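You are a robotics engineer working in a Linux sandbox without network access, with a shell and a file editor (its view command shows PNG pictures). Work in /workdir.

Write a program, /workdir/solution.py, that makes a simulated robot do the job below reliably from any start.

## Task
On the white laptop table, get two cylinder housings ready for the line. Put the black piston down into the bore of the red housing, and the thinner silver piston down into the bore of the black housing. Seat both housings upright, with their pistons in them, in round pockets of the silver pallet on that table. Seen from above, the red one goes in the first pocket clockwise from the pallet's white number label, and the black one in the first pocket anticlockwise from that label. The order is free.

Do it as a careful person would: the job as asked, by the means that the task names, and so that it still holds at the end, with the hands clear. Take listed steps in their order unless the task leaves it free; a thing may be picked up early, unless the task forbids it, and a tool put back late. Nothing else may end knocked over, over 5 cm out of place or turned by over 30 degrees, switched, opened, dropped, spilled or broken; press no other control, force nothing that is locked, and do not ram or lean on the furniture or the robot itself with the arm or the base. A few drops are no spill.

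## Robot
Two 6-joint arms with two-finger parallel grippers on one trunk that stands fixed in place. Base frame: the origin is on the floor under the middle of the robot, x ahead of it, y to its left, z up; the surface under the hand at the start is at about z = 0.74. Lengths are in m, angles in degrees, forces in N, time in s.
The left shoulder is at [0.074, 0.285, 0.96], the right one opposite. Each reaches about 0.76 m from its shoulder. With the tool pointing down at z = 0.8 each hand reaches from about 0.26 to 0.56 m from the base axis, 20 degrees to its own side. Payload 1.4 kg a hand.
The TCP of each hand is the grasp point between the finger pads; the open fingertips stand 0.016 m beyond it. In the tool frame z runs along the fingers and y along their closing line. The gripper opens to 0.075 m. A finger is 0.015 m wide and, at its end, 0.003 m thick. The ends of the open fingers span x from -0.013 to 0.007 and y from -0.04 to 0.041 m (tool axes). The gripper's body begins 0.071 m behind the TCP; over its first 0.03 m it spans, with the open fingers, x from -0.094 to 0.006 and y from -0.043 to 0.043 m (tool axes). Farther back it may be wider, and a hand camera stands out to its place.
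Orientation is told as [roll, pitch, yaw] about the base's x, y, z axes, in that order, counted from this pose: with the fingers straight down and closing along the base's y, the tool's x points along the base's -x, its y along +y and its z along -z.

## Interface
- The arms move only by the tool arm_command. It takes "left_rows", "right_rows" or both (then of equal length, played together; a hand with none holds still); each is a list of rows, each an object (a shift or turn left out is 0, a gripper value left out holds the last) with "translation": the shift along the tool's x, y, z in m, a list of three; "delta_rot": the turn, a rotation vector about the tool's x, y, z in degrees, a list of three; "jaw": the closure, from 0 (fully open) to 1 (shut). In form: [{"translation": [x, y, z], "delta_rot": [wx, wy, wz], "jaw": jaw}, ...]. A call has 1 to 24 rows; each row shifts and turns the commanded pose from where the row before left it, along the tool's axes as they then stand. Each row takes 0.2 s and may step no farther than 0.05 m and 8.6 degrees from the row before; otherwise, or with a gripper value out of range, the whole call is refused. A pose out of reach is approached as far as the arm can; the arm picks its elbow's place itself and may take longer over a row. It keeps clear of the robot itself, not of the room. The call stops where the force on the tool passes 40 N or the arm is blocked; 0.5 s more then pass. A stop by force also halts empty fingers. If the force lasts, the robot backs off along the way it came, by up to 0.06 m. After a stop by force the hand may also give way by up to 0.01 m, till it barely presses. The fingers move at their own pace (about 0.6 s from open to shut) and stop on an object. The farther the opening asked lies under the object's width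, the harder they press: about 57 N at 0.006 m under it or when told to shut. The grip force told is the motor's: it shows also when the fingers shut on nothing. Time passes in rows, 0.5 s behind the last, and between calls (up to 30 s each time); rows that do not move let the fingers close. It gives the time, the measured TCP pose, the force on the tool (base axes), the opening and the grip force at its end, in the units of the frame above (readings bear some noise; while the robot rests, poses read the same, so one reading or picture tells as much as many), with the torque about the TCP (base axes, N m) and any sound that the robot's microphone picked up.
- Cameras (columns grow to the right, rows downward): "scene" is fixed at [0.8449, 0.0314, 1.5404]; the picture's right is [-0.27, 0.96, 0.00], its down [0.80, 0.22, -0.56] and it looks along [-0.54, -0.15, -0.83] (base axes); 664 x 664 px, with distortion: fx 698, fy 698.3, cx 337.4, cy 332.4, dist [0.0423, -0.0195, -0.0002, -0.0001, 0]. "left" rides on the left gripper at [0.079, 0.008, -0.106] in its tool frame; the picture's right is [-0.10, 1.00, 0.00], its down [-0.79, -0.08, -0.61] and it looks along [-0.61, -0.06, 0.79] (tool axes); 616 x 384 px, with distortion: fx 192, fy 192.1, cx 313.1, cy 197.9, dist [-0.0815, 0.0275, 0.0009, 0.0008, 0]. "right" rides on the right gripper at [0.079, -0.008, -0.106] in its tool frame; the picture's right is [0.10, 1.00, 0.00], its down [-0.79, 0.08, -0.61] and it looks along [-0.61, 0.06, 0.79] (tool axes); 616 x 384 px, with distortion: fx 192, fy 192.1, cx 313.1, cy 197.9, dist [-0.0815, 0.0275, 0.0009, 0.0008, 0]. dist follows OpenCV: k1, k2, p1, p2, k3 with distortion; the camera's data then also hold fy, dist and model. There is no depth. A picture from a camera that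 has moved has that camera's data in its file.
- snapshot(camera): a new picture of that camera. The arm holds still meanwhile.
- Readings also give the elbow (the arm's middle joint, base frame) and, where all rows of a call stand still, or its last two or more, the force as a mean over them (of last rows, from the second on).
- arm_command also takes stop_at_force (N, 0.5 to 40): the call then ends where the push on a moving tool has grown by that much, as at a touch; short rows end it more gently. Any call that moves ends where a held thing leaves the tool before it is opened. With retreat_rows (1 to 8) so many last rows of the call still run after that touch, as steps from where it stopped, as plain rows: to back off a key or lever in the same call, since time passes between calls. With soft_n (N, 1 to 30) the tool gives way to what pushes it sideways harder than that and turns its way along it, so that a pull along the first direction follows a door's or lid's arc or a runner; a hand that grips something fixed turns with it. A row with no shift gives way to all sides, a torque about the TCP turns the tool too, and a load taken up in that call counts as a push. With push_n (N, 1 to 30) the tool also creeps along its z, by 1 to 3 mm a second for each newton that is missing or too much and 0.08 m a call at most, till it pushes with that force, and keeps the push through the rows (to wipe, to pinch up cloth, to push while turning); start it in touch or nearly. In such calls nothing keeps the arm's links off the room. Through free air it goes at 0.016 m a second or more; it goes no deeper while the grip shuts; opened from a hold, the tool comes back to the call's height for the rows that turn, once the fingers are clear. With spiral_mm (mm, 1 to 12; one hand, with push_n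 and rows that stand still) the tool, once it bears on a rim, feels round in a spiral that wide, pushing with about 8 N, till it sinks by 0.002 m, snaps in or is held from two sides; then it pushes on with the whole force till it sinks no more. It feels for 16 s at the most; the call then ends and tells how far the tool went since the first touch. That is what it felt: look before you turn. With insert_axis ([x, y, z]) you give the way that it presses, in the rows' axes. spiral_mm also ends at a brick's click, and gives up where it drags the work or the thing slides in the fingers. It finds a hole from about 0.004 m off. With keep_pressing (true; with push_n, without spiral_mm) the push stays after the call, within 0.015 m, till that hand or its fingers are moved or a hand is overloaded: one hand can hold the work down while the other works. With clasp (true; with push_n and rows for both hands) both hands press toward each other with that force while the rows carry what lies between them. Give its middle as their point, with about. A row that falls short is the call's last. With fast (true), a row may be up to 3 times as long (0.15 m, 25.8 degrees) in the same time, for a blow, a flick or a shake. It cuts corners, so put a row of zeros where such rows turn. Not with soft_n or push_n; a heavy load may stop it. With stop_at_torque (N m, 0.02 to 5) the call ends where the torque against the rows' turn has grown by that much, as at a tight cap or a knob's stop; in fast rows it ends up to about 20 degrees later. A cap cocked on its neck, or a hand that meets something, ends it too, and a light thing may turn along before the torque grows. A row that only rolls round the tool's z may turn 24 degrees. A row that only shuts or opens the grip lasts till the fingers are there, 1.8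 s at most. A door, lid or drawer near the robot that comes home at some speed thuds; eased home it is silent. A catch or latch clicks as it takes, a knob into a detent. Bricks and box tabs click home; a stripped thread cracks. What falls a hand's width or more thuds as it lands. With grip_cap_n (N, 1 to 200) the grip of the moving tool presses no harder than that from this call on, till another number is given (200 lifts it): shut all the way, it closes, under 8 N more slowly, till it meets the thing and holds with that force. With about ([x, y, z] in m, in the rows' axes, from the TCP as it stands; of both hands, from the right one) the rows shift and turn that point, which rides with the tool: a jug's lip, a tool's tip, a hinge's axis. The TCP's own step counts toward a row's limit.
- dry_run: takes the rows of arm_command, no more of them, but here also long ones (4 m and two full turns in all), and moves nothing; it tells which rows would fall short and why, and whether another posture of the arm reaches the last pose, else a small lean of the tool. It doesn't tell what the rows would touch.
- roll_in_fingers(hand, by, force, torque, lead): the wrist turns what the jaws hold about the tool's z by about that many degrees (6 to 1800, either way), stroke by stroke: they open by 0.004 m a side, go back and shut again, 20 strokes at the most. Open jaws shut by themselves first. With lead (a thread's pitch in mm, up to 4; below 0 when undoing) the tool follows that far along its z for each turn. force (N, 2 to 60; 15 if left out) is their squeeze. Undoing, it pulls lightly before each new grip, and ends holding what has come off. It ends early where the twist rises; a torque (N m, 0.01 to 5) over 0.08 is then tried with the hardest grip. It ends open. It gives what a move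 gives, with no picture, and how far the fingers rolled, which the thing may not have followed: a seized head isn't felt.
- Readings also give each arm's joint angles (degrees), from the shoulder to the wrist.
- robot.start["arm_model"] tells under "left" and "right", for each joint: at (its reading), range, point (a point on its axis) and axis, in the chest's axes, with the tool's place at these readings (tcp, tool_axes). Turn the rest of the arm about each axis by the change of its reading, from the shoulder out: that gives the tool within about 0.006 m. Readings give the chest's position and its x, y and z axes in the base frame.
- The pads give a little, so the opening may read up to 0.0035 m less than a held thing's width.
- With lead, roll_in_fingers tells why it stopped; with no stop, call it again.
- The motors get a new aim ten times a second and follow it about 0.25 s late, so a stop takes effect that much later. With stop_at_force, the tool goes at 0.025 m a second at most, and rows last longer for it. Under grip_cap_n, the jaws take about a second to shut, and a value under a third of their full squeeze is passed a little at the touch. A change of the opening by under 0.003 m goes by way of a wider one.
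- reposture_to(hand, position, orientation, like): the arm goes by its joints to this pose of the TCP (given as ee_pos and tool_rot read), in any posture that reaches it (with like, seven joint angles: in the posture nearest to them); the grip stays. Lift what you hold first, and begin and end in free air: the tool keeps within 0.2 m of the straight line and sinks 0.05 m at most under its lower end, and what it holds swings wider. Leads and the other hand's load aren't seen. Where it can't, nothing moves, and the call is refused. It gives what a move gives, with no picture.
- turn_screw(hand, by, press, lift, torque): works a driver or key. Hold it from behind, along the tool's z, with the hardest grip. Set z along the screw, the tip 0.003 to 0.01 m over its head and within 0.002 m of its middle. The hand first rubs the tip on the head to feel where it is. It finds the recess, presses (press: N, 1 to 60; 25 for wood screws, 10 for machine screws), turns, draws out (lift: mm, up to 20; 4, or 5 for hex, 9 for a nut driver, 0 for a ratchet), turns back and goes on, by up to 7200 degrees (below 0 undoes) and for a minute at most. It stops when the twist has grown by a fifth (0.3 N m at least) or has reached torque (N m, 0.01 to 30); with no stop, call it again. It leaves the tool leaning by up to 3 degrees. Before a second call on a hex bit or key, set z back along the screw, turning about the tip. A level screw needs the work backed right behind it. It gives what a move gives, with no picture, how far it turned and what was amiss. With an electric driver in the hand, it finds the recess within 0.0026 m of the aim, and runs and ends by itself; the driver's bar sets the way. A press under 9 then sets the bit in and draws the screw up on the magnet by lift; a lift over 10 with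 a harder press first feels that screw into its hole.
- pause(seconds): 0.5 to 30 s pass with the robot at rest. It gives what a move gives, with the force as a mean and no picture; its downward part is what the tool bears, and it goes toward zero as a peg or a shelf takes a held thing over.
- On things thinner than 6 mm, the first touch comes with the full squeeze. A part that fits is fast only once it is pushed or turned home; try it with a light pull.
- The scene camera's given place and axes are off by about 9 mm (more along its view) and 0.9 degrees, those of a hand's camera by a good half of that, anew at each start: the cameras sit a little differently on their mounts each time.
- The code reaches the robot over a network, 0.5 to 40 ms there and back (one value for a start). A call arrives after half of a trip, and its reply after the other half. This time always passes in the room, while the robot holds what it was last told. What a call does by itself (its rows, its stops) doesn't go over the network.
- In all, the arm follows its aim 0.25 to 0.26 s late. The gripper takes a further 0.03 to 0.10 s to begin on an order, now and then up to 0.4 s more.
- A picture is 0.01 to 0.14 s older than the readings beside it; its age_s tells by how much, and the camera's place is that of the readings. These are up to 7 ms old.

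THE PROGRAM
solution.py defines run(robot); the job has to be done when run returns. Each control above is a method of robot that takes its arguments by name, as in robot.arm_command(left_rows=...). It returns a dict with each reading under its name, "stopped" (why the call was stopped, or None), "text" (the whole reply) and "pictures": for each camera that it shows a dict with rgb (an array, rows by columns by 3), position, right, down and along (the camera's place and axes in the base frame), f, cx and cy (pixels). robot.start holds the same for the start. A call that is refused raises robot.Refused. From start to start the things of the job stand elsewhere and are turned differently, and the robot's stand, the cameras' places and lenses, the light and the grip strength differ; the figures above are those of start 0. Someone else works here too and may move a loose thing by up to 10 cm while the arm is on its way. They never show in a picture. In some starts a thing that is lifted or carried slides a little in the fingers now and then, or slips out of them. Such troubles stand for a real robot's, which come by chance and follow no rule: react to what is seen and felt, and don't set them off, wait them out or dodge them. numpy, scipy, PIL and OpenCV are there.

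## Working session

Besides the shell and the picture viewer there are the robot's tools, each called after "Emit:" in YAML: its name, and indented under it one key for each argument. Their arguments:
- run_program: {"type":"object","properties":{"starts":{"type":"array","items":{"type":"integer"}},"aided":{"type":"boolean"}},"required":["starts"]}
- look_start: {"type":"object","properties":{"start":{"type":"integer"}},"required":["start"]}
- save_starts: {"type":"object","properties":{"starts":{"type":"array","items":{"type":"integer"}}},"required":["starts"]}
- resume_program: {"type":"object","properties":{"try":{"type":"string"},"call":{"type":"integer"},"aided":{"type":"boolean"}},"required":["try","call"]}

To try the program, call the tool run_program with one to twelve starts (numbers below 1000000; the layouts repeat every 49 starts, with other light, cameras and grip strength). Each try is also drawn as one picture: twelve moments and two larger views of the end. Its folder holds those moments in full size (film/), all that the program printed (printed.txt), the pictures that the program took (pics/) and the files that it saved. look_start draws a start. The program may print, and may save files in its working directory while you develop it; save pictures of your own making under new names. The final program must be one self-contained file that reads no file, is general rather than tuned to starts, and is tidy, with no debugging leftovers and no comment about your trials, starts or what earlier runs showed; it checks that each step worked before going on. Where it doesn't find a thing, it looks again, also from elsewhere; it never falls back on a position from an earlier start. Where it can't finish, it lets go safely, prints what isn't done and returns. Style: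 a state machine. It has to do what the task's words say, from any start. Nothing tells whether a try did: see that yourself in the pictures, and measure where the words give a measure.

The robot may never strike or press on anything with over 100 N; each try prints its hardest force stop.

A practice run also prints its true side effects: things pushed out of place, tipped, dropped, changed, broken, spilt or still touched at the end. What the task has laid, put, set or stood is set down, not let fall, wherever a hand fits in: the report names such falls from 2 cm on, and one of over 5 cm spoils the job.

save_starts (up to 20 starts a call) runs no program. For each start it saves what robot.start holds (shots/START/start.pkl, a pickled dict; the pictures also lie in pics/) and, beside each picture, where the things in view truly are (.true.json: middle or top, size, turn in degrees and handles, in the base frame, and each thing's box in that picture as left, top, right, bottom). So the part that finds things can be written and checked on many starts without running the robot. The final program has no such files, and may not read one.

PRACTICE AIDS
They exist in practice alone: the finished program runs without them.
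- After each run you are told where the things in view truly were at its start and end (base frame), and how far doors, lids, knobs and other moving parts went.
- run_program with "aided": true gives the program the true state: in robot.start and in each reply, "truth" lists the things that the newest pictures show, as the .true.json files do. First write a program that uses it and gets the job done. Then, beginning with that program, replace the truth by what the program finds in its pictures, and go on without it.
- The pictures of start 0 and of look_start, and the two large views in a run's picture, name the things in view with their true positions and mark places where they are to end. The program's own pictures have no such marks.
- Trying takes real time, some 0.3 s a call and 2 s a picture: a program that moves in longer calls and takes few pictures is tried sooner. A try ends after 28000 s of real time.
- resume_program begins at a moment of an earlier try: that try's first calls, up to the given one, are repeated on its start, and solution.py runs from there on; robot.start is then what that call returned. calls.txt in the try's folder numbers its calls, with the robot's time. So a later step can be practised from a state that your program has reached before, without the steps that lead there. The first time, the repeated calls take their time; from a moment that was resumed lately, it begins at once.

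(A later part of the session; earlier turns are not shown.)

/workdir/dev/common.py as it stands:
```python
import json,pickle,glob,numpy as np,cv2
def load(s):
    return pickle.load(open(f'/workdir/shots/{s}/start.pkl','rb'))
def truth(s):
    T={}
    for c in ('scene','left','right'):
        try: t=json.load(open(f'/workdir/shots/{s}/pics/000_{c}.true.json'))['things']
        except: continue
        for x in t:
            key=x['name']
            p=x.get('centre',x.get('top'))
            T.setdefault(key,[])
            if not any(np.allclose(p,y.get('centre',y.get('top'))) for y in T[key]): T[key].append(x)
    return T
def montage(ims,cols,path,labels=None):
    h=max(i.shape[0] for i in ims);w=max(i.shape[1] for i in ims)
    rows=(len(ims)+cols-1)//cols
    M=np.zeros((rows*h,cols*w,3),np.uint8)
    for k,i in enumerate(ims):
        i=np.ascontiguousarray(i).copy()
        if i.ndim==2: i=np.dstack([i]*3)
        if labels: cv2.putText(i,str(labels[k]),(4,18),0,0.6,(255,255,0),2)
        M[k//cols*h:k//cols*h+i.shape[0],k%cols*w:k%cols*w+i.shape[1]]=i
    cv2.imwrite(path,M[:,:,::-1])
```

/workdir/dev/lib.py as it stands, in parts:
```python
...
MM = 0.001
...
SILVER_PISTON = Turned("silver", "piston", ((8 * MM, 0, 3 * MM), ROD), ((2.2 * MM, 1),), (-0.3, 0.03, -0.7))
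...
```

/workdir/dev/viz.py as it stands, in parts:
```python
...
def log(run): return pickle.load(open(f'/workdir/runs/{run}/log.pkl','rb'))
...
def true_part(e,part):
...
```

```bash
cd /workdir/dev/src; cat 70_job.py
```

```text
# ---------------------------------------------------------------- the job

JOB = (RED_HOUSING, BLACK_HOUSING, BLACK_PISTON, SILVER_PISTON)
PARKED = np.array([30, -25, 95, 70, 0, 0]) * DEG
CALIBRATION_LOOKS = ((0.27, 0, 0), (0.21, 25, 30), (0.17, 5, -20), (0.24, 35, -30), (0.2, -10, 40), (0.3, 15, 0))   # distance, lean, roll
LOOKOUTS = np.array([[110, 80], [-20, -70], [300, 40], [120, 300], [310, 260], [260, -200], [-120, 330]]) * MM      # in the cell's frame
SEEK = {FAR: 25 * MM, NEAR: 8 * MM, AT_PART: 4 * MM}                 # how far around a part is sought from each stop
HOVER = np.array([0, 20 * MM, 0])
# Where a part's foot is when it has landed well (least and most ahead, most above), and how high at most when it is in.
LANDED = {"housing": (-16 * MM, 0, 6.5 * MM), "piston": (-11 * MM, -1 * MM, 2.5 * MM)}
DOWN = {"housing": 1.7 * MM, "piston": -4 * MM}
AT_FAR_WALL = 2 * MM
INSPECTIONS = ((20, 0), (40, 0), (20, 45), (20, -45))                # lean, and bearing aside
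IN_PLANE = (SWING, WRIST_YAW, ROLL)                                  # the joints that rest during a slide
VISITS_A_PART = {"search": 24, "examine": 6, "grip": 8, "recover": 8, None: 16}
MOST_STATES = 600


class Job:
    """The state machine: each state is a method that returns the next state, or None at the end."""

    def __init__(self, robot):
        self.robot, self.world = robot, World()
        self.arms = [Arm(robot, side) for side in ("right", "left")]
        self.scene_pose = None
        self.part = self.grasp = self.hold = self.step = None
        self.visits, self.outlooks = Counter(), Counter()
        self.examined, self.confirmed, self.given_up = {}, set(), set()
        self.way_out = []
        self.margin = 20 * MM

    def run(self):
        state = self.survey
        for _ in range(MOST_STATES):
            name = state.__name__
            self.visits[name, self.part] += 1
            if self.visits[name, self.part] > VISITS_A_PART.get(name, VISITS_A_PART[None]) and self.part not in self.given_up:
                state = self.give_up
            try:
                state = state()
            except Interrupted as reason:
                print(f"{name}: {reason}")
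                state = self.recover
            if state is None:
                break
        self.finish()

    # ------------------------------------------------------------ means that the states share

    @property
    def planner(self):
        return Planner(self.arm, self.world)

    @property
    def observer(self):
        return Observer(self.arm, self.world)

    @property
    def load(self):
        return np.zeros((0, 4)) if self.hold is None else load_spheres(self.part, self.hold)

    @property
    def held(self):
        return [] if self.hold is None else [(self.part, self.arm.tool @ self.hold)]

    @property
    def detour(self):
        """What it costs to set the part down for a new grip; more with each time."""
        return DETOUR_COST * (1 + self.visits["put_aside", self.part])

    def has_part(self):
        return -4.5 * MM < self.arm.width - self.part.grip_width < 3 * MM

    @property
    def well_known(self):
        """Whether this arm has examined the part where it now stands."""
        return self.examined.get(self.part) is self.arm

    def go(self, goal):
        """Travel to a posture round all that is in the way; if the arm is stopped, the way out leads a little back."""
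        arm = self.arm
        postures = self.planner.way(goal, self.margin if arm.calibrated else 45 * MM, self.load)
        if postures is None:
            raise Interrupted("no clear way")
        try:
            arm.travel(postures, 0.6)
        except Interrupted:
            reached = length(postures - arm.joints).argmin()
            self.way_out = [tool_pose(arm.base, posture) for posture in postures[:reached][::-1][:2]]
            raise

    def go_to_see(self, place, distance, lean, roll=0.0, side=0.0):
        """Take the hand's camera to where it sees a place; whether there is such a posture."""
        margin = self.margin if self.arm.calibrated else 45 * MM
        posture = self.planner.viewpoint(place, distance, lean, roll, side, margin, self.load)
        if posture is not None:
            self.go(posture)
        return posture is not None

    def withdraw(self):
        """Take the hand back out the way it came in."""
        while self.way_out:
            self.arm.move(self.way_out.pop(0), 0.4)

    def back_off(self):
        """Move the hand a little way up, or up and in toward the shoulder, if that leaves it more at ease."""
        arm = self.arm
        inward, up = np.array([(0, 0), (0, 20), (12, 20), (25, 20), (25, 0)]).T * MM
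        tools = shifted(arm.tool, np.outer(up, Z) - np.outer(inward, heading(arm.joints[SWING])))
        costs = self.planner.strain(solve_joints(arm.base, tools), arm.width, (self.margin,) * 2, load=self.load)
        arm.move(tools[np.argmin(costs + 40 * inward)], in_air=False)

    def park(self):
        self.go(parked(self.arm) + self.arm.offsets[:6])

    def scene_view(self):
        picture = self.robot.snapshot(camera="scene")["pictures"]["scene"]
        return View(picture, camera_pose(picture) if self.scene_pose is None else self.scene_pose)

    def next_outlook(self, thing, place):
        """One more view in which to seek a thing, each time from somewhere else.

        With it come the middle and half the size of the square to search, and the least merit of a find.
        """
        rounds, number = divmod(self.outlooks[thing], 3 + len(LOOKOUTS))
        self.outlooks[thing] += 1
        if number == 2 or (number < 2 and place is None):
            self.park()
            return self.scene_view(), carry(self.world.cell, Cell.work_middle), 0.45, POSSIBLE
        if number > 2:
            place = carry(self.world.cell, [*LOOKOUTS[number - 3], 0.01])
        if number > 0:
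            self.go_to_see(place, 0.22, (10 + 15 * rounds) * DEG)
        return self.arm.look().without(self.held), place, 0.14, LIKELY if rounds else SURE

    def slide_tool(self, step):
        """The tool's pose for a step of the slide, but not so deep that the fingertips enter the hole."""
        ahead, up, share = step
        deepest = max(finger_height(self.hold) - 3 * MM, 6.5 * MM)
        return self.step.tool(self.hold, self.planner.entry(self.part), (ahead, max(up, -deepest), share))

    def press(self, steps, pace):
        """Play steps of the slide; how far ahead of and above its hole the part's foot then is."""
        self.arm.travel([self.arm.posture(self.slide_tool(step)) for step in steps], pace, IN_PLANE, in_air=False)
        return self.step.progress((self.arm.tool @ self.hold)[:3, 3], self.planner.entry(self.part))

    def leave(self, state):
        """Lift the held part well clear of its hole before going on to a state."""
        above = (self.arm.tool @ self.hold)[2, 3] - self.planner.entry(self.part)[2]
        self.arm.rise(max(30 * MM - above, 5 * MM))
        return state

    def let_go(self, pose, opening):
        """Open the fingers, note where the part is left and lift the hand off it."""
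        self.arm.set_opening(opening)
        self.world.parts[self.part], self.hold = pose, None
        self.confirmed.clear()
        self.arm.rise(35 * MM)

    # ------------------------------------------------------------ the states

    def survey(self):
        """Draw both arms back, then find the furniture, the pallet and the parts in the scene camera's picture."""
        for arm in self.arms:
            arm.travel([parked(arm)], 0.8)
        view = self.scene_view()
        fit = search_cell(view)
        if fit.support < 0.28:
            return self.survey
        middle = fit.pose @ frame(Cell.work_middle)
        self.world.cell = levelled(middle, TABLE_Z) @ frame(-Cell.work_middle)
        self.scene_pose = view.pose = levelled(middle, TABLE_Z) @ inverse(middle) @ view.pose
        centre = carry(self.world.cell, Cell.work_middle)
        fit = search_pallet(view, centre, 0.4)
        if fit.support > PALLET_SUPPORT:
            self.world.move_pallet(fit.pose)
        for part in PARTS:
            discover(view, self.world, part, centre, 0.4, POSSIBLE)
        return self.choose

    def choose(self):
        """Take up the next part that can be taken: the housings first, the farther pocket before the nearer."""
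        world = self.world
        if world.pallet is None:
            return self.find_pallet
        waiting = [part for part in JOB if part not in world.placed | self.given_up
                   and (part.kind == "housing" or world.housing_for[part] in world.placed)]
        waiting.sort(key=lambda part: (part.kind, -length(world.seat(part)[:2, 3] - self.arm.base[:2])))
        unchecked = [part for part in JOB[::-1] if part in world.placed - self.confirmed - self.given_up]
        if not waiting:
            self.part = unchecked[0] if unchecked else None
            return self.inspect if unchecked else None
        for part in waiting:
            self.part = part
            state = self.plan_grasp() if part in world.parts else self.search
            if state:
                break
        return (state or self.search) if self.arm.calibrated else self.calibrate

    def plan_grasp(self):
        """Plan the grasp, with the other arm if that does much better; the state that follows, if there is one."""
        other, = (arm for arm in self.arms if arm is not self.arm)
        self.grasp = self.planner.grasp(self.part, self.detour, bent_too=self.well_known)
        if self.grasp.cost > 4:
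            grasp = Planner(other, self.world).grasp(self.part, self.detour, bent_too=self.grasp.cost == np.inf and self.well_known)
            if grasp.cost + 2 < self.grasp.cost:
                self.park()
                self.arm, self.grasp = other, grasp
        if self.grasp.cost > HARD_GRASP and not self.well_known:
            return self.examine
        return self.approach if np.isfinite(self.grasp.cost) else None

    def calibrate(self):
        """Learn how the camera sits on the hand from the fingers, and the joints' offsets from views of the pallet."""
        arm, pallet, mounted, looks = self.arm, self.world.pallet, False, 0
        arm.set_opening(FULL_OPEN)
        for distance, lean, roll in CALIBRATION_LOOKS:
            if not self.go_to_see(pallet[:3, 3], distance, lean * DEG, roll * DEG):
                continue
            view = arm.look()
            mounted = mounted or arm.find_mount(view)
            fit = search_pallet(view.without(self.world.on_pallet().items()), pallet[:3, 3], 0.06)
            if mounted and fit.support > PALLET_SUPPORT:
                arm.correct(view, fit, pallet, WHOLE_POSE, PALLET_NOISE)
                looks += 1
            if looks == 3:
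                arm.keep_calibration()
                return self.choose
        self.outlooks[Pallet] = 2
        return self.find_pallet

    def find_pallet(self):
        """Look once more for the pallet, which is not where it was thought to be."""
        pallet = self.world.pallet
        self.outlooks[Pallet] = max(self.outlooks[Pallet], 1)
        view, centre, half, _ = self.next_outlook(Pallet, None if pallet is None else pallet[:3, 3])
        fit = search_pallet(view, centre, half)
        if fit.support < PALLET_SUPPORT:
            return self.find_pallet
        self.world.move_pallet(fit.pose)
        return self.choose if self.hold is None else self.carry

    def search(self):
        """Look once more for a part that is not where it was thought to be."""
        self.examined.pop(self.part, None)
        pose = self.world.parts.get(self.part)
        view, centre, half, least = self.next_outlook(self.part, None if pose is None else self.part.middle(pose))
        return self.choose if discover(view, self.world, self.part, centre, half, least) else self.search

    def missed(self):
        """Note that the part is not where it was thought to be, and draw back to search for it."""
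        self.world.false_finds[self.part].append(self.part.middle(self.world.parts[self.part]))
        self.withdraw()
        return self.search

    def examine(self):
        """Look at a part that is hard to take, and at what stands round it; at a lying one, along its axis."""
        part, pose = self.part, self.world.parts[self.part]
        middle, lying = part.middle(pose), abs(pose[2, 2]) < 0.7
        along = (bearing(pose[:3, 2]) - bearing(middle - self.arm.base) + 90 * DEG) % np.pi - 90 * DEG
        self.go_to_see(middle, 0.18, (35 if lying else 10) * DEG, side=lying * along)
        view = self.arm.look()
        if not self.observer.part(view, part, SEEK[FAR], anew=True):
            return self.missed()
        self.observer.neighbours(view, part)
        self.observer.laptop(view)
        self.examined[part] = self.arm
        return self.choose

    def approach(self):
        """Bring the open fingers round the part, looking at it again from each stop."""
        arm, part, parts = self.arm, self.part, self.world.parts
        planned = parts[part]
        self.go(arm.posture(self.grasp.tool(part, planned, FAR)))
        arm.set_opening(OPENING[part.kind])
        for stop, half in SEEK.items():
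            if stop != FAR:
                self.way_out = [self.grasp.tool(part, parts[part], earlier) for earlier in reversed(range(stop))]
                arm.move(self.grasp.tool(part, parts[part], stop))
            view = arm.look()
            seen = self.observer.part(view, part, half, stop == FAR, PLACE if self.well_known else HEIGHT)
            if seen is False:
                return self.missed()
            if stop == FAR:
                if seen is None and not self.well_known:
                    return self.examine
                self.observer.neighbours(view, part)
                if not self.planner.still_suits(self.grasp, part, planned):
                    return self.choose
                arm.home_in(self.grasp.tool(part, parts[part], FAR), 8 * MM)
        arm.home_in(self.grasp.tool(part, parts[part]), 2.5 * MM)
        return self.grip

    def grip(self):
        """Close the fingers; their opening tells whether they have the part."""
        arm, part = self.arm, self.part
        self.examined.pop(part, None)
        arm.set_opening(0)
        if not self.has_part():
            self.world.failed_grips[part].append(self.grasp.axes)
            arm.set_opening(OPENING[part.kind])
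            self.withdraw()
            return self.examine
        self.hold = squared_up(part, inverse(arm.tool) @ self.world.parts.pop(part))
        self.outlooks[part] = 0
        return self.lift

    def lift(self):
        self.withdraw()
        self.hold = self.observer.hold(self.arm.look(), self.part, self.hold)
        return self.carry

    def carry(self):
        """Take the part to just over its place, if it can be slid in as it is held."""
        if not self.has_part():
            return self.recover
        self.step = self.planner.onward(self.part, self.hold, self.detour)
        if not isinstance(self.step, Slide):
            return self.put_aside
        self.go(self.arm.posture(self.slide_tool(SLIDES[self.part.kind][0] + HOVER)))
        return self.align

    def align(self):
        """Come down to the start of the slide, looking at the held part and at its hole in the same pictures."""
        arm, part, first = self.arm, self.part, SLIDES[self.part.kind][0]
        for step in (first + HOVER, first):
            before = self.slide_tool(step)
            arm.home_in(before, 4 * MM)
            if not self.has_part():
                return self.recover
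            view = arm.look()
            self.hold = self.observer.hold(view, part, self.hold)
            if not self.observer.pallet(view, self.held):
                return self.leave(self.find_pallet)
            if part.kind == "piston" and not self.observer.housing(view, self.world.housing_for[part], self.held):
                self.world.placed.discard(self.world.housing_for[part])
                return self.leave(self.put_aside)
            change = twist_between(before, self.slide_tool(step))
            if length(change[:3]) > 10 * MM or length(change[3:]) > 7 * DEG:
                return self.leave(self.carry)
        arm.home_in(self.slide_tool(first), 3 * MM)
        arm.nudge(self.hold[:3, 3], self.planner.entry(part), heading(self.step.plane + 90 * DEG))
        return self.land

    def land(self):
        """Lower the tilted part till it bears on the near rim of its hole."""
        least, most, highest = LANDED[self.part.kind]
        for deeper in (0, 3 * MM, 6 * MM):
            ahead, above = self.press([SLIDES[self.part.kind][1] - [0, deeper, 0]], 0.1)
            if above < highest:
                return self.slide if least < ahead < most or above < highest - 3.5 * MM else self.leave(self.align)
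        return self.leave(self.align)

    def slide(self):
        """Slide the part into its hole and set it straight; let go if it has sunk as far as it should."""
        part = self.part
        *_, middle, far_wall, home = SLIDES[part.kind]
        for farther in np.outer([0, 4 * MM, 8 * MM], X):
            ahead, above = self.press([far_wall + farther] if farther.any() else [middle, far_wall], 0.06)
            if ahead > AT_FAR_WALL or above < DOWN["piston"]:
                break
        _, above = self.press([home + farther], 0.2)
        if not self.has_part():
            return self.recover
        if above > DOWN[part.kind] and (part.kind == "piston" or self.visits["slide", part] % 3):
            return self.leave(self.align)
        self.let_go(self.world.seat(part), RELEASE[part.kind])
        return self.inspect

    def inspect(self):
        """Look at the part's pocket: the housing must be down in it, and the piston down in the housing."""
        world, part = self.world, self.part
        housing = world.housing_for.get(part, part)
        world.placed.add(part)
        seating, piston_down = 0, part == housing
        for lean, side in INSPECTIONS:
            self.go_to_see(carry(world.seat(housing), 0.5 * housing.height * Z), 0.15, lean * DEG, side=side * DEG)
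            view = self.arm.look()
            if not self.observer.pallet(view):
                return self.find_pallet
            score, elsewhere = self.observer.seating(view, housing)
            seating += score
            facing = right_way_up(view, housing, world.seat(housing), Z)
            if part == housing and score > 0 and facing[2, 2] < 0:
                seating, elsewhere = -1, facing
            if seating > 0.25 and self.observer.housing(view, housing):
                piston_down = piston_down or self.observer.piston_seated(view, part)
                if piston_down:
                    self.confirmed |= {part, housing}
                    return self.choose
            if seating < -0.7:
                break
        astray = part if seating > 0.25 else housing
        print(f"the {astray} is not seated")
        world.placed.discard(astray)
        if astray != part:
            world.parts.pop(part, None)
        if astray == housing and elsewhere is not None:
            world.parts[housing] = elsewhere
            return self.choose
        self.part = astray
        return self.search

    def put_aside(self):
        """Set the held part down on the table, where it can be gripped anew."""
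        arm, part = self.arm, self.part
        down = self.planner.set_down(part, self.hold)
        if down is None:
            raise Interrupted("no room on the table")
        tool = down.pose @ inverse(self.hold)
        self.go(arm.posture(shifted(tool, 40 * MM * Z)))
        arm.move(shifted(tool, 20 * MM * Z))
        arm.move(shifted(tool, -5 * MM * Z), 0.12, in_air=False)
        axis = Z if tilt_of(down.pose) < 45 * DEG else down.pose[:3, 2]
        self.let_go(part.resting(part.middle(down.pose), axis, TABLE_Z), OPENING[part.kind])
        return self.choose

    def recover(self):
        """After a move that ended early: see whether the part is still held, draw back and keep farther off things."""
        arm, part = self.arm, self.part
        if self.world.cell is None:
            return self.survey
        arm.play([{}, {}])
        if self.hold is not None and not self.has_part():
            print(f"the {part} has slipped out")
            place = part.middle(arm.tool @ self.hold)
            self.world.parts[part], self.hold = part.resting(place, Z, self.world.floor_at(place) or TABLE_Z), None
            self.confirmed.clear()
            self.withdraw()
            self.back_off()
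            return self.search
        if self.hold is None and self.way_out and part in JOB:
            arm.set_opening(OPENING[part.kind])
        self.margin = min(self.margin + 5 * MM, 35 * MM)
        self.withdraw()
        self.back_off()
        return self.choose if self.hold is None else self.carry

    def give_up(self):
        """Leave the part, on the table if it is in the hand, and go on with the others."""
        self.given_up.add(self.part)
        if self.world.pallet is None or self.part is None:
            return None
        return self.choose if self.hold is None else self.put_aside

    def finish(self):
        """Let go of what is still held, draw the arm back and say what is not done."""
        for action in [self.put_aside] * (self.hold is not None) + [self.park] * (self.world.cell is not None):
            try:
                action()
            except Interrupted as reason:
                print(f"{action.__name__}: {reason}")
        for part in JOB:
            if part not in self.world.placed:
                print(f"Not done: the {part} is not in its place.")
        if self.world.placed.issuperset(JOB):
            print("Done: both housings are in their pockets, each with its piston.")


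def parked(arm):
    return PARKED * [np.sign(arm.shoulder[1]), 1, 1, 1, 1, 1]


def run(robot):
    Job(robot).run()
```

```bash
cd /workdir/dev; cat dbg.py; cat flow.sh seg.sh brief.sh; cat w3.py viz.py; ls ../runs/018_start47
```

```text
# ---- debugging tail
import pickle, time
np.set_printoptions(precision=1, suppress=True, linewidth=200)
LOG, TEXT, CUR = [], open('log.txt', 'w'), dict(t=0, truth=None, job=None, state='')
def say(*a): print(*a, file=TEXT, flush=True)
def truth_of(p):
    ts = CUR['truth'] or []
    get = lambda n: [t for t in ts if t['name'].startswith(n)]
    c = get({'black housing': 'small-bore housing', 'black piston': 'large piston', 'silver piston': 'small piston'}.get(str(p), 'large-bore housing'))
    k = get('fourth pocket' if p in (RED_HOUSING, BLACK_PISTON) else 'second pocket')
    if not c or not k: return ''
    t = min(c, key=lambda t: length(np.subtract(t['centre'], k[0]['top'])))
    return f"TRUE {(np.subtract(t['centre'], k[0]['top']) / MM).round()} t{t['tilt']}"
def keep(view, kind, **more):
    J = CUR['job']
    LOG.append(dict(k='look', n=sum(e['k'] == 'look' for e in LOG), kind=kind, state=CUR['state'], part=str(J.part), rgb=view.rgb.astype(np.uint8), t=CUR['t'],
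                    view={k: x for k, x in vars(view).items() if k not in ('rgb', 'light', 'smoothed')}, parts={str(p): x for p, x in J.world.parts.items()},
                    pallet=J.world.pallet, cell=J.world.cell, hold=J.hold, truth=CUR['truth'], placed=[str(p) for p in J.world.placed], **more))
    say('    look', LOG[-1]['n'], kind)
class Spy:
    def __init__(s, robot): s.r = robot; s.start = robot.start; s.Refused = robot.Refused; s.calls = 0
    def __getattr__(s, name):
        def call(**k):
            r = getattr(s.r, name)(**k); s.calls += 1
            CUR['t'] = r.get('time_s', CUR['t']); CUR['truth'] = r.get('truth', CUR['truth']); CUR['reply'] = r
            if name == 'arm_command':
                side = 'left' if 'left_rows' in k else 'right'
                LOG.append(dict(k='cmd', call=s.calls, state=CUR['state'], rows=len(k[side + '_rows']), t=CUR['t'], f=r[side + '_contact_force'], pos=r[side + '_ee_pos'], w=r[side + '_width']))
                if r['stopped'] or 'out of reach' in r['text'] or 'sound' in r['text']: say('    STOP/SOUND', r['stopped'], [l for l in r['text'].split('\n') if 'reach' in l or 'sound' in l], r[side + '_contact_force'])
            return r
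        return call
def wrap(cls, name, after=None, before=None):
    f = getattr(cls, name)
    def g(self, *a, **k):
        b = before and before(self, *a, **k)
        r = f(self, *a, **k)
        if after: after(r, b, self, *a, **k)
        return r
    g.__name__ = name; setattr(cls, name, g)
wrap(Arm, 'look', lambda v, b, A: keep(v, A.side, read=A.read, width=A.width, mount=A.mount, offsets=A.offsets, tool=A.tool, doubt=A.doubt.copy(), shoulder=A.shoulder))
wrap(Job, 'scene_view', lambda v, b, J: keep(v, 'scene'))
def state_before(J, name):
    if name == 'land': say(f'    finger height {finger_height(J.hold)/MM:.1f}')
    CUR['state'] = name; say(f"{CUR['t']:6.1f} c{J.robot.calls} {name} {J.part} {J.arm.side[0]} w{J.arm.width/MM:.1f} q{(J.arm.read/DEG).round()} cpu{time.process_time():.0f}")
    if name == 'approach':
        T = J.grasp.tool(J.part, J.world.parts[J.part]); ax = J.world.parts[J.part][:3, 2]
        say(f'    grasp cost {J.grasp.cost:.1f} lean {lean_of(ax@T[:3,:3])/DEG:.0f} skew {np.arcsin(ax@T[:3,1])/DEG:.0f} far {(J.grasp.stops[0]-J.grasp.stops[2])[:3,3]/MM} at {J.world.parts[J.part][:3,3]/MM} tilt {tilt_of(J.world.parts[J.part])/DEG:.0f}')
    if name == 'grip': say('    grasp error (tool)', (J.arm.tool[:3, 3] - J.grasp.tool(J.part, J.world.parts[J.part])[:3, 3]) @ J.arm.tool[:3, :3] / MM)
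    if name == 'land': say(f'    slide cost {J.step.cost:.1f} tilt {J.step.tilt/DEG:.0f} off', off(J), 'droop', J.arm.droop / DEG)
def off(J):
    u = heading(J.step.plane); return np.array([u, np.cross(Z, u), Z]) @ ((J.arm.tool @ J.hold)[:3, 3] - J.planner.entry(J.part)) / MM
for n in 'survey choose calibrate find_pallet search examine approach grip lift carry align land slide inspect put_aside recover give_up finish'.split():
    wrap(Job, n, before=functools.partial(state_before, name=n))
wrap(Job, 'press', lambda r, b, J, *a: say('    pressed to', off(J), CUR['reply'][J.arm.side + '_contact_force']))
wrap(Arm, 'nudge', None, lambda A, *a: say('    before nudge', off(CUR['job'])))
wrap(Arm, 'find_mount', lambda r, b, A, v: say('    mount', r, A.mount[:3, 3] / MM))
wrap(Arm, 'correct', lambda r, b, A, v, fit, truth, known, noise: say(f'    correct sup {fit.support:.2f} ev {fit.evidence:.0f} dev', (twist_between(fit.pose, truth) * np.r_[[1e3] * 3, [57.3] * 3])[known], 'offs', A.offsets * np.r_[[57.3] * 6, 1e3, 1e3]))
wrap(Observer, 'pallet', lambda r, b, O, *a: say('    pallet', r, 'moved', (twist_between(b, O.world.pallet) * np.r_[[1e3] * 3, [57.3] * 3])[[0, 1, 5]]), lambda O, *a: O.world.pallet)
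wrap(Observer, 'part', lambda r, b, O, v, p, *a, **k: say('    part', r, 'moved', (O.world.parts[p][:3, 3] - b[:3, 3]) / MM, f'tilt {tilt_of(O.world.parts[p])/DEG:.0f}'), lambda O, v, p, *a, **k: O.world.parts[p])
wrap(Observer, 'hold', lambda r, b, O, v, p, h: say('    hold', r[:3, 3] / MM, f'lean {lean_of(r[:3,2])/DEG:.1f} change', (r[:3, 3] - h[:3, 3]) / MM, f'{(lean_of(r[:3,2])-lean_of(h[:3,2]))/DEG:.1f}', 'KEPT' if r is h else '', f'est {((O.arm.tool@r@frame(.5*p.height*Z))[:3,3]-O.world.seat(O.world.housing_for.get(p,p))[:3,3])/MM} t{tilt_of(O.arm.tool@r)/DEG:.0f}' if CUR['state'] == 'align' else '', truth_of(p) if CUR['state'] == 'align' else ''))
wrap(Observer, 'seating', lambda r, b, O, v, p: say(f'    seating {r[0]:.2f}', truth_of(p)))
wrap(Observer, 'housing', lambda r, b, O, v, p, *a: say('    housing', r, (O.world.parts[p][:3, 3] - O.world.seat(p)[:3, 3]) / MM, f'tilt {tilt_of(O.world.parts[p])/DEG:.1f}'))
wrap(Observer, 'piston_seated', lambda r, b, O, v, p: say('    piston', r, CUR['shift'], truth_of(p)))
def spy_fn(name, after):
    f = globals()[name]
    def g(*a, **k):
        r = f(*a, **k); after(r, *a, **k); return r
    globals()[name] = g
spy_fn('best_shift', lambda r, v, sh, g, s: isinstance(sh, RodEnd) and CUR.update(shift=((r[0][:3, 3] - g[:3, 3]) / MM, round(float(r[1]), 1))))
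spy_fn('fit_part', lambda r, v, p, g, *a, **k: CUR['state'] not in ('survey', 'search') and say(f'      fit {p} x{len(g)}', r and f'merit {r.merit:.2f} sup {r.support:.2f} seen {r.seen:.2f} ev {r.evidence:.0f} z {r.pose[2,3]/MM:.1f} tilt {tilt_of(r.pose)/DEG:.1f}'))
spy_fn('search_part', lambda r, v, p, c, h, fl, *a: r and r.merit > .5 and say(f'      search {p} floor {fl:.3f} merit {r.merit:.2f} sup {r.support:.2f}', r.pose[:3, 3] / MM, round(tilt_of(r.pose) / DEG)))
wrap(Observer, 'laptop', lambda r, b, O, v: say('    laptop moved', (twist_between(b, O.world.cell) * np.r_[[1e3] * 3, [57.3] * 3])[[0, 1, 5]]), lambda O, v: O.world.cell)
spy_fn('discover', lambda r, v, W, p, *a: say('    discover', p, r, r and W.parts[p][:3, 3] / MM, r and round(tilt_of(W.parts[p]) / DEG)))
spy_fn('search_pallet', lambda r, *a: say(f'    search_pallet {r.support:.2f}', r.pose[:3, 3] / MM, round(bearing(r.pose[:3, 0]) / DEG)))
def run(robot):
    J = CUR['job'] = Job(Spy(robot))
    try: J.run()
    except Exception:
        import traceback; say(traceback.format_exc()); raise
    finally: pickle.dump(LOG, open('log.pkl', 'wb'))
#!/bin/bash
# flow.sh run from_t to_t : compact state flow
grep -E "^ *[0-9.]+ c[0-9]+|seating|discover|STOP|part False|pallet False|housing False|piston False" /workdir/runs/$1/log.txt | awk -v a=${2:-0} -v b=${3:-99999} '/^ *[0-9.]+ c[0-9]+/{t=$1} t>=a&&t<=b' | sed -E 's/ cpu[0-9]+//; s/ +/ /g; s/ w[0-9.]+ q.*//; s/^ //; s/\.[0-9] c[0-9]+ / /; s/housing/h/g; s/piston/p/g; s/black /b/g; s/silver /s/g; s/red /r/g; s/False False False/no/; s/moved.*//; s/\[ +/[/; s/discover [a-z]+/disc/' | awk '{printf "%s|", $0} END{print ""}'
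#!/bin/bash
# seg.sh run from_t to_t : the log between two times
awk -v a=$2 -v b=$3 '/^ *[0-9.]+ c[0-9]+/{t=$1} t>=a&&t<=b' /workdir/runs/$1/log.txt | sed -E 's/ cpu[0-9]+//; s/ +/ /g; s/\[ /[/g; s/ \]/]/g; s/\. / /g' | cut -c1-150
#!/bin/bash
# brief.sh run [from] [to] : states and outcomes only
grep -v -E "^    (look|correct|pallet True|mount|search_pallet)|^      fit" /workdir/runs/$1/log.txt | sed -n "${2:-1},${3:-400}p" | sed -E 's/ cpu[0-9]+//; s/ +/ /g' | cut -c1-130
from viz import *
from PIL import Image
import sys
ims=[]
for a in sys.argv[1:]:
    run,n=a.split(':');e=looks(run)[int(n)];A,W,v=restore(e);im=(255*(v.rgb/255)**.7).astype(np.uint8)
    for shape,pose,col in [(Laptop,W.cell,(0,255,0))]+[(p,x,(255,0,0)) for p,x in W.parts.items()]:
        for q in in_picture(v,shape.outline(carry(inverse(pose),v.eye)),pose)[1]: cv2.circle(im,tuple((q*8).clip(-1e5,1e5).astype(int)),6,col,-1,cv2.LINE_AA,3)
    ims.append(im[::-1,::-1]);print(a,e['state'],'eye',(carry(inverse(W.cell),v.eye)/MM).round(),'offs',(e['offsets'][:6]/DEG).round(1),'q',(e['read']/DEG).round())
    for p in (SILVER_HOUSING,SILVER_PISTON):
        if p in W.parts and true_part(e,p): print('   ',p,'est-true',((p.middle(W.parts[p])-true_part(e,p)['centre'])/MM).round(1),end='')
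    print()
while len(ims)%2: ims.append(0*ims[0])
Image.fromarray(np.vstack([np.hstack(ims[i:i+2]) for i in range(0,len(ims),2)])).save('/tmp/a.png')
from lib import *
from common import montage,load,truth
import pickle
np.set_printoptions(precision=2,suppress=True,linewidth=200)
def show(view,items,size=300,pad=8,gain=None,box=None):
    U=[];W=[]
    for shape,pose in items:
        e=shape.outline(carry(inverse(pose),view.eye));P,uv,n=in_picture(view,e,pose)
        off,st=nearest_steps(view.light@shape.channel,uv,n,e[:,9],1.5)
        U.append(uv);W.append(np.where(view.shows(uv),st**2/(st**2+shape.faint**2)/(1+(off/.375)**2),-1))
    uv=np.vstack(U);w=np.concatenate(W)
    c=(uv.min(0)+uv.max(0))/2;h=(uv.max(0)-uv.min(0)).max()/2+pad
    if box: c,h=np.array(box[:2]),box[2]
    z=size/(2*h);lo=c-h
    im=cv2.warpAffine(view.rgb,np.float32([[z,0,-lo[0]*z],[0,z,-lo[1]*z]]),(size,size),flags=cv2.INTER_CUBIC).clip(0,255)
    im=(255*(im/255)**.6 if gain is None else np.clip(150+(im/(np.median(im.reshape(-1,3),0)+1)-1)*150*gain,0,255)).astype(np.uint8)
    for a,k in zip(uv,w): cv2.circle(im,tuple(((a-lo)*z*8).clip(-1e5,1e5).astype(int)),8,(0,255,0) if k>.3 else (255,0,0) if k>=0 else (0,0,255),-1,cv2.LINE_AA,3)
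    return im

def view_of(e):
    v=View.__new__(View);vars(v).update(e['view']);v.rgb=e['rgb'].astype(np.float32);v.light=(v.rgb/255)**GAMMA;v.smoothed=functools.cache(lambda c:cv2.GaussianBlur(v.rgb@np.float32(c),(0,0),.8));return v
def log(run): return pickle.load(open(f'/workdir/runs/{run}/log.pkl','rb'))
NAMED={str(p):p for p in PARTS}
def looks(run): return [e for e in log(run) if e['k']=='look']
def tr(e,name,k=0):
    t=[t for t in e['truth'] if t['name']==name]
    return t[k] if len(t)>k else None
def restore(e):
    A=Arm.__new__(Arm);A.side=e['kind'];A.read=e['read'];A.width=e['width'];A.mount=e['mount'];A.offsets=e['offsets'].copy();A.doubt=e['doubt'].copy();A.shoulder=e['shoulder']
    W=World();W.cell=e['cell'];W.pallet=e['pallet'];W.parts={NAMED[k]:v for k,v in e['parts'].items()};W.placed={NAMED[k] for k in e['placed']}
    return A,W,view_of(e)
def true_part(e,part):
    ts=e['truth'] or []
    name={'black housing':'small-bore housing','black piston':'large piston','silver piston':'small piston'}.get(str(part),'large-bore housing')
    c=[t for t in ts if t['name']==name]
    if name=='large-bore housing':
        r=tr(e,'housing red')
        if r is None: return None if part==RED_HOUSING or len(c)!=1 else c[0]
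        near=[t for t in c if length(np.subtract(t['centre'],r['top']))<.02]
        c=near if part==RED_HOUSING else [t for t in c if t not in near]
    return c[0] if c else None
calls.txt
film
film.png
log.pkl
log.txt
pics
printed.txt
solution.py
```

```bash
cd /workdir/dev; ./flow.sh 018_start47 0 9999 | cut -c1-3000; grep -n "silver piston" ../runs/018_start47/log.txt | head -5
```

```text
0 survey None r|disc True [634.3 -158.2 740. ] 0|disc True [465.5 -100.6 740. ] 0|disc True [479.9 -344.7 740. ] 0|disc True [621. -74.6 740. ] 0|disc True [436.6 -420.9 740. ] 0|6 choose None r|6 calibrate rh r|54 choose rh r|54 approach rh r|68 grip rh r|71 lift rh r|73 carry rh r|73 put_aside rh r|83 choose rh r|83 approach rh r|103 grip rh r|106 lift rh r|109 carry rh r|114 align rh r|119 land rh r|121 slide rh r|129 inspect rh r|seating 0.59 TRUE [0. 0. 12.] t0|130 choose rh r|130 approach bh r|148 grip bh r|151 lift bh r|154 carry bh r|157 align bh r|164 land bh r|166 slide bh r|173 align bh r|183 land bh r|184 slide bh r|193 inspect bh r|seating 0.49 TRUE [0. 0. 12.] t0|195 choose bh r|195 approach bp r|209 grip bp r|212 lift bp r|215 carry bp r|219 align bp r|226 land bp r|228 slide bp r|239 inspect bp r|seating 0.62 TRUE [0. -1. 12.] t0|241 choose bp r|241 examine sp r|259 choose sp r|259 approach sp r|305 grip sp r|STOP/SOUND stopped in row 1 (right hand): the held thing left the tool; the commanded pose is now the measurone [] [0.5, 1.6, 0.3]|307 recover sp r|315 choose sp r|315 examine sp r|part False |328 search sp r|disc no|328 search sp r|disc no|336 search sp r|disc True [507.7 -362.1 748.4] 98|347 choose sp r|347 examine sp r|part False |366 search sp r|disc no|374 search sp r|disc no|386 search sp r|disc no|399 search sp r|disc no|406 search sp r|disc no|414 search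 sp r|disc no|425 search sp r|disc no|439 search sp r|disc True [438.9 -320.1 748.3] 96|439 choose sp r|439 examine sp r|part False |457 search sp r|disc no|464 search sp r|disc no|473 search sp r|disc True [602.8 -388.8 757.7] 127|486 choose sp r|486 examine sp r|509 choose sp r|509 approach sp r|part False |516 search sp r|disc no|523 search sp r|disc no|537 search sp r|disc no|544 search sp r|disc no|553 search sp r|disc no|565 search sp r|disc no|565 search sp r|disc no|565 search sp r|disc no|575 search sp r|disc True [383.3 -460.8 740. ] 0|585 choose sp r|585 examine sp r|597 search sp r|disc no|602 give_up sp r|602 choose sp r|602 inspect bh r|seating 0.54 TRUE [0. 0. 12.] t0|611 choose bh r|611 finish None r|
12:      search silver piston floor 0.740 merit 0.61 sup 0.53 [ 434.6 -420.4  739. ] 4
13:    discover silver piston True [ 436.6 -420.9  740. ] 0
218: 241.7 c136 examine silver piston r w12.3 q[53. 53. 61. 37.  0.  1.] cpu87
220:      fit silver piston x1 merit 0.85 sup 0.42 seen 1.00 ev 20 z 738.2 tilt 2.0
221:      fit silver piston x1 merit 0.85 sup 0.42 seen 1.00 ev 20 z 738.2 tilt 2.0
```

```bash
cd /workdir/dev; ./seg.sh 018_start47 241 330; grep -n "" ../runs/018_start47/calls.txt | sed -n 135,160p | cut -c1-200
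```

```text
 241.7 c136 choose black piston r w12.3 q[53 53 61 37 0 1.]
 241.7 c136 examine silver piston r w12.3 q[53 53 61 37 0 1.]
 look 31 right
 fit silver piston x1 merit 0.85 sup 0.42 seen 1.00 ev 20 z 738.2 tilt 2.0
 fit silver piston x1 merit 0.85 sup 0.42 seen 1.00 ev 20 z 738.2 tilt 2.0
 fit silver piston x48 merit 0.78 sup 0.32 seen 1.00 ev 11 z 744.9 tilt 87.0
 correct sup 0.42 ev 20 dev [2.1] offs [0.1 -0.2 0.1 -1 0.1 -0.9 -9.6 -3.6]
 part True moved [-2.8 0.4 0.] tilt 0
 fit silver housing x1 merit 1.10 sup 0.63 seen 1.00 ev 54 z 735.0 tilt 0.7
 laptop moved [0 0 0.]
 259.2 c139 choose silver piston r w12.3 q[-2 30 87 64 25 90.]
 259.2 c139 approach silver piston r w12.3 q[-2 30 87 64 25 90.]
 grasp cost 11.1 lean -22 skew -18 far [95.7 52.4 31.1] at [433.8 -420.5 740.] tilt 0
 look 32 right
 fit silver piston x1 merit 0.21 sup 0.31 seen 0.49 ev 4 z 739.4 tilt 1.3
 fit silver piston x1 merit 0.21 sup 0.31 seen 0.49 ev 4 z 739.4 tilt 1.3
 fit silver piston x48 merit 0.60 sup 0.32 seen 0.66 ev 6 z 745.3 tilt 22.1
 part None moved [0 0 0.] tilt 0
 fit silver housing x1 merit 1.11 sup 0.74 seen 1.00 ev 57 z 738.6 tilt 2.4
 look 33 right
 fit silver piston x1 merit -0.05 sup 0.12 seen 1.00 ev -6 z 737.8 tilt 3.9
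 part None moved [0 0 0.] tilt 0
 look 34 right
 fit silver piston x1 merit 0.04 sup 0.04 seen 0.83 ev -10 z 739.5 tilt 0.5
 part None moved [0 0 0.] tilt 0
 305.4 c149 grip silver piston r w24.2 q[-4 64 64 67 25 -19.]
 grasp error (tool) [-0.2 -1 -1.6]
 STOP/SOUND stopped in row 1 (right hand): the held thing left the tool; the commanded pose is now the measured one [] [0.5, 1.6, 0.3]
 307.9 c151 recover silver piston r w0.0 q[-4 64 63 67 25 -19.]
 315.1 c157 choose silver piston r w23.9 q[5 63 58 55 31 -29.]
 315.1 c157 examine silver piston r w23.9 q[5 63 58 55 31 -29.]
 look 35 right
 fit silver piston x1 merit -0.06 sup 0.15 seen 1.00 ev -5 z 740.8 tilt 1.7
 fit silver piston x1 merit -0.06 sup 0.15 seen 1.00 ev -5 z 740.8 tilt 1.7
 fit silver piston x48 merit 0.51 sup 0.28 seen 1.00 ev 8 z 743.1 tilt 32.9
 part False moved [0 0 0.] tilt 0
 328.8 c160 search silver piston r w23.9 q[2 30 88 65 30 95.]
 look 36 right
 search silver piston floor 0.740 merit 0.70 sup 0.34 [614.3 -378 738.7] 2
 discover silver piston False False False
 328.8 c161 search silver piston r w23.9 q[2 30 88 65 30 95.]
 look 37 right
 search silver piston floor 0.740 merit 0.69 sup 0.33 [613.8 -378.2 739.3] 2
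 discover silver piston False False False
135:135 241.7 s arm_command
136:136 241.7 s snapshot
137:137 256.2 s arm_command
138:138 259.2 s arm_command
139:139 259.2 s snapshot
140:140 294.5 s arm_command
141:141 296.4 s arm_command
142:142 297.2 s arm_command
143:143 298.1 s arm_command
144:144 298.1 s snapshot
145:145 303.0 s arm_command
146:146 303.0 s snapshot
147:147 304.6 s arm_command
148:148 304.6 s snapshot
149:149 305.4 s arm_command
150:150 306.1 s arm_command
151:151 307.9 s arm_command
152:152 308.8 s arm_command
153:153 309.6 s arm_command
154:154 310.5 s arm_command
155:155 311.4 s arm_command
156:156 314.4 s arm_command
157:157 315.1 s arm_command
158:158 326.9 s arm_command
159:159 328.8 s arm_command
160:160 328.8 s snapshot
```

```bash
cd /workdir/dev; python w3.py 018_start47:31 018_start47:32 018_start47:33 018_start47:34; cat > /tmp/t.py <<'E'
from viz import *
L=log('018_start47')
for e in L:
    if e['k']=='look' and 30<=e['n']<=37:
        t=true_part(e,SILVER_PISTON)
        print(e['n'],e['state'],e['t'],t and (t['centre'],t['tilt']), (e['parts']['silver piston'][:3,3]/MM).round(1) if 'silver piston' in e['parts'] else None, [ (t['name'],t.get('centre')) for t in e['truth'] if 'lid' in t['name'] or 'laptop' in t['name']])
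E
PYTHONPATH=. python /tmp/t.py
```

```text
018_start47:31 examine eye [101.  51. 205.] offs [ 0.1 -0.   0.3 -1.1  0.  -0.9] q [-2. 30. 87. 64. 25. 90.]
    silver housing est-true [-1.1 -5.7  0.5]    silver piston est-true [-1.4 -4.9  0. ]
018_start47:32 approach eye [ 30. -46. 165.] offs [ 0.1 -0.1  0.2 -1.1 -0.  -0.9] q [  5.  61.  60.  53.  31. -29.]
    silver housing est-true [-3.3 -7.   0.5]    silver piston est-true [-4.2 -4.5  0. ]
018_start47:33 approach eye [-17. -44. 147.] offs [ 0.1 -0.1  0.2 -1.1 -0.  -0.9] q [ -3.  73.  47.  76.  25. -17.]
    silver housing est-true [-6.1 -3.8  0.5]    silver piston est-true [-4.2 -4.5  0. ]
018_start47:34 approach eye [-45. -33. 145.] offs [ 0.1 -0.1  0.2 -1.1 -0.  -0.9] q [ -4.  64.  64.  67.  25. -19.]
    silver housing est-true [-6.1 -3.8  0.5]    silver piston est-true [-4.2 -4.5  0. ]Traceback (most recent call last):
  File "/tmp/t.py", line 1, in <module>
    from viz import *
  File "/workdir/dev/viz.py", line 1, in <module>
    from lib import *
  File "/workdir/dev/lib.py", line 12, in <module>
    import cv2
ModuleNotFoundError: No module named 'cv2'
```

View /tmp/a.png

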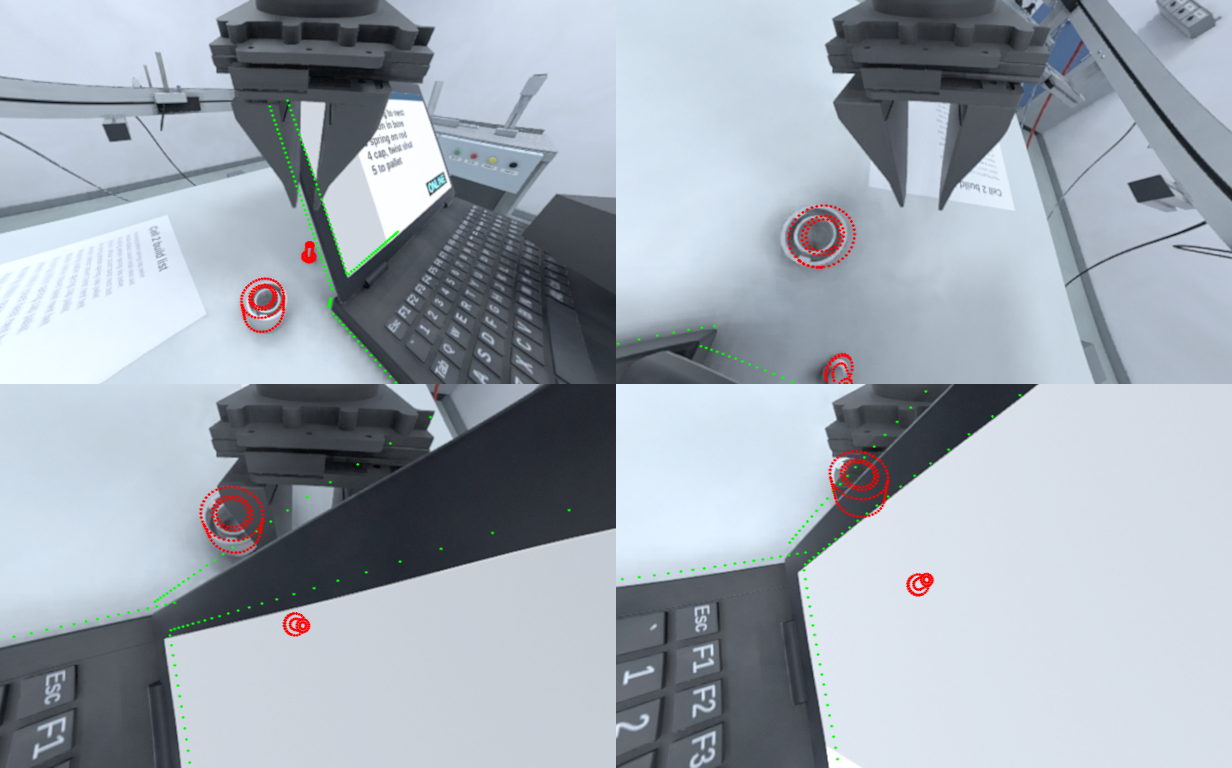

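```bash
cd /workdir/dev; echo $PYTHONPATH; cp /tmp/t.py ./tt.py; python tt.py; python w3.py 018_start17:23 018_start17:24 018_start17:25 018_start17:26
```

```text
30 inspect 241.7 ([0.438, -0.416, 0.752], 0) [ 436.6 -420.9  740. ] []
31 examine 259.2 ([0.438, -0.416, 0.752], 0) [ 436.6 -420.9  740. ] [('laptop lid', [0.323, -0.518, 0.869]), ('laptop', [0.192, -0.378, 0.752])]
32 approach 298.1 ([0.438, -0.416, 0.752], 0) [ 433.8 -420.5  740. ] [('laptop lid', [0.323, -0.518, 0.869]), ('laptop', [0.192, -0.378, 0.752])]
33 approach 303.0 ([0.438, -0.416, 0.752], 0) [ 433.8 -420.5  740. ] [('laptop lid', [0.323, -0.518, 0.869]), ('laptop', [0.192, -0.378, 0.752])]
34 approach 304.6 ([0.438, -0.416, 0.752], 0) [ 433.8 -420.5  740. ] [('laptop lid', [0.323, -0.518, 0.869]), ('laptop', [0.192, -0.378, 0.752])]
35 examine 328.8 ([0.376, -0.46, 0.746], 100) [ 433.8 -420.5  740. ] [('laptop lid', [0.323, -0.518, 0.869]), ('laptop', [0.192, -0.378, 0.752])]
36 search 328.8 ([0.376, -0.46, 0.746], 100) [ 433.8 -420.5  740. ] [('laptop lid', [0.323, -0.518, 0.869]), ('laptop', [0.192, -0.378, 0.752])]
37 search 336.5 ([0.376, -0.46, 0.746], 100) [ 433.8 -420.5  740. ] [('laptop lid', [0.323, -0.518, 0.869]), ('laptop', [0.192, -0.378, 0.752])]
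018_start17:23 examine eye [ 69.  78. 152.] offs [-0.3  0.6 -0.6  1.7  2.2  0.1] q [-6. 32. 95. 42. 26. 69.]
    silver housing est-true [ 2.  -7.7  0.5]    silver piston est-true [ -2.  -10.6   0. ]
018_start17:24 approach eye [-25. -29. 227.] offs [-0.3  0.6 -0.7  1.8  2.1  0.1] q [ -3.  60.  52.  79.  18. -39.]
    silver housing est-true [  0.9 -12.3   0.5]    silver piston est-true [ -0.8 -11.9   0. ]
018_start17:25 approach eye [-28. -38. 211.] offs [-0.3  0.6 -0.7  1.8  2.1  0.1] q [ -4.  60.  55.  73.  19. -41.]
    silver housing est-true [ -5.8 -10.    0.5]    silver piston est-true [-7.8 -5.9  0. ]
018_start17:26 approach eye [-31. -36. 208.] offs [-0.3  0.6 -0.7  1.8  2.1  0.1] q [ -4.  59.  59.  70.  20. -41.]
    silver housing est-true [ -5.8 -10.    0.5]    silver piston est-true [-69.8  47.1   0. ]
```

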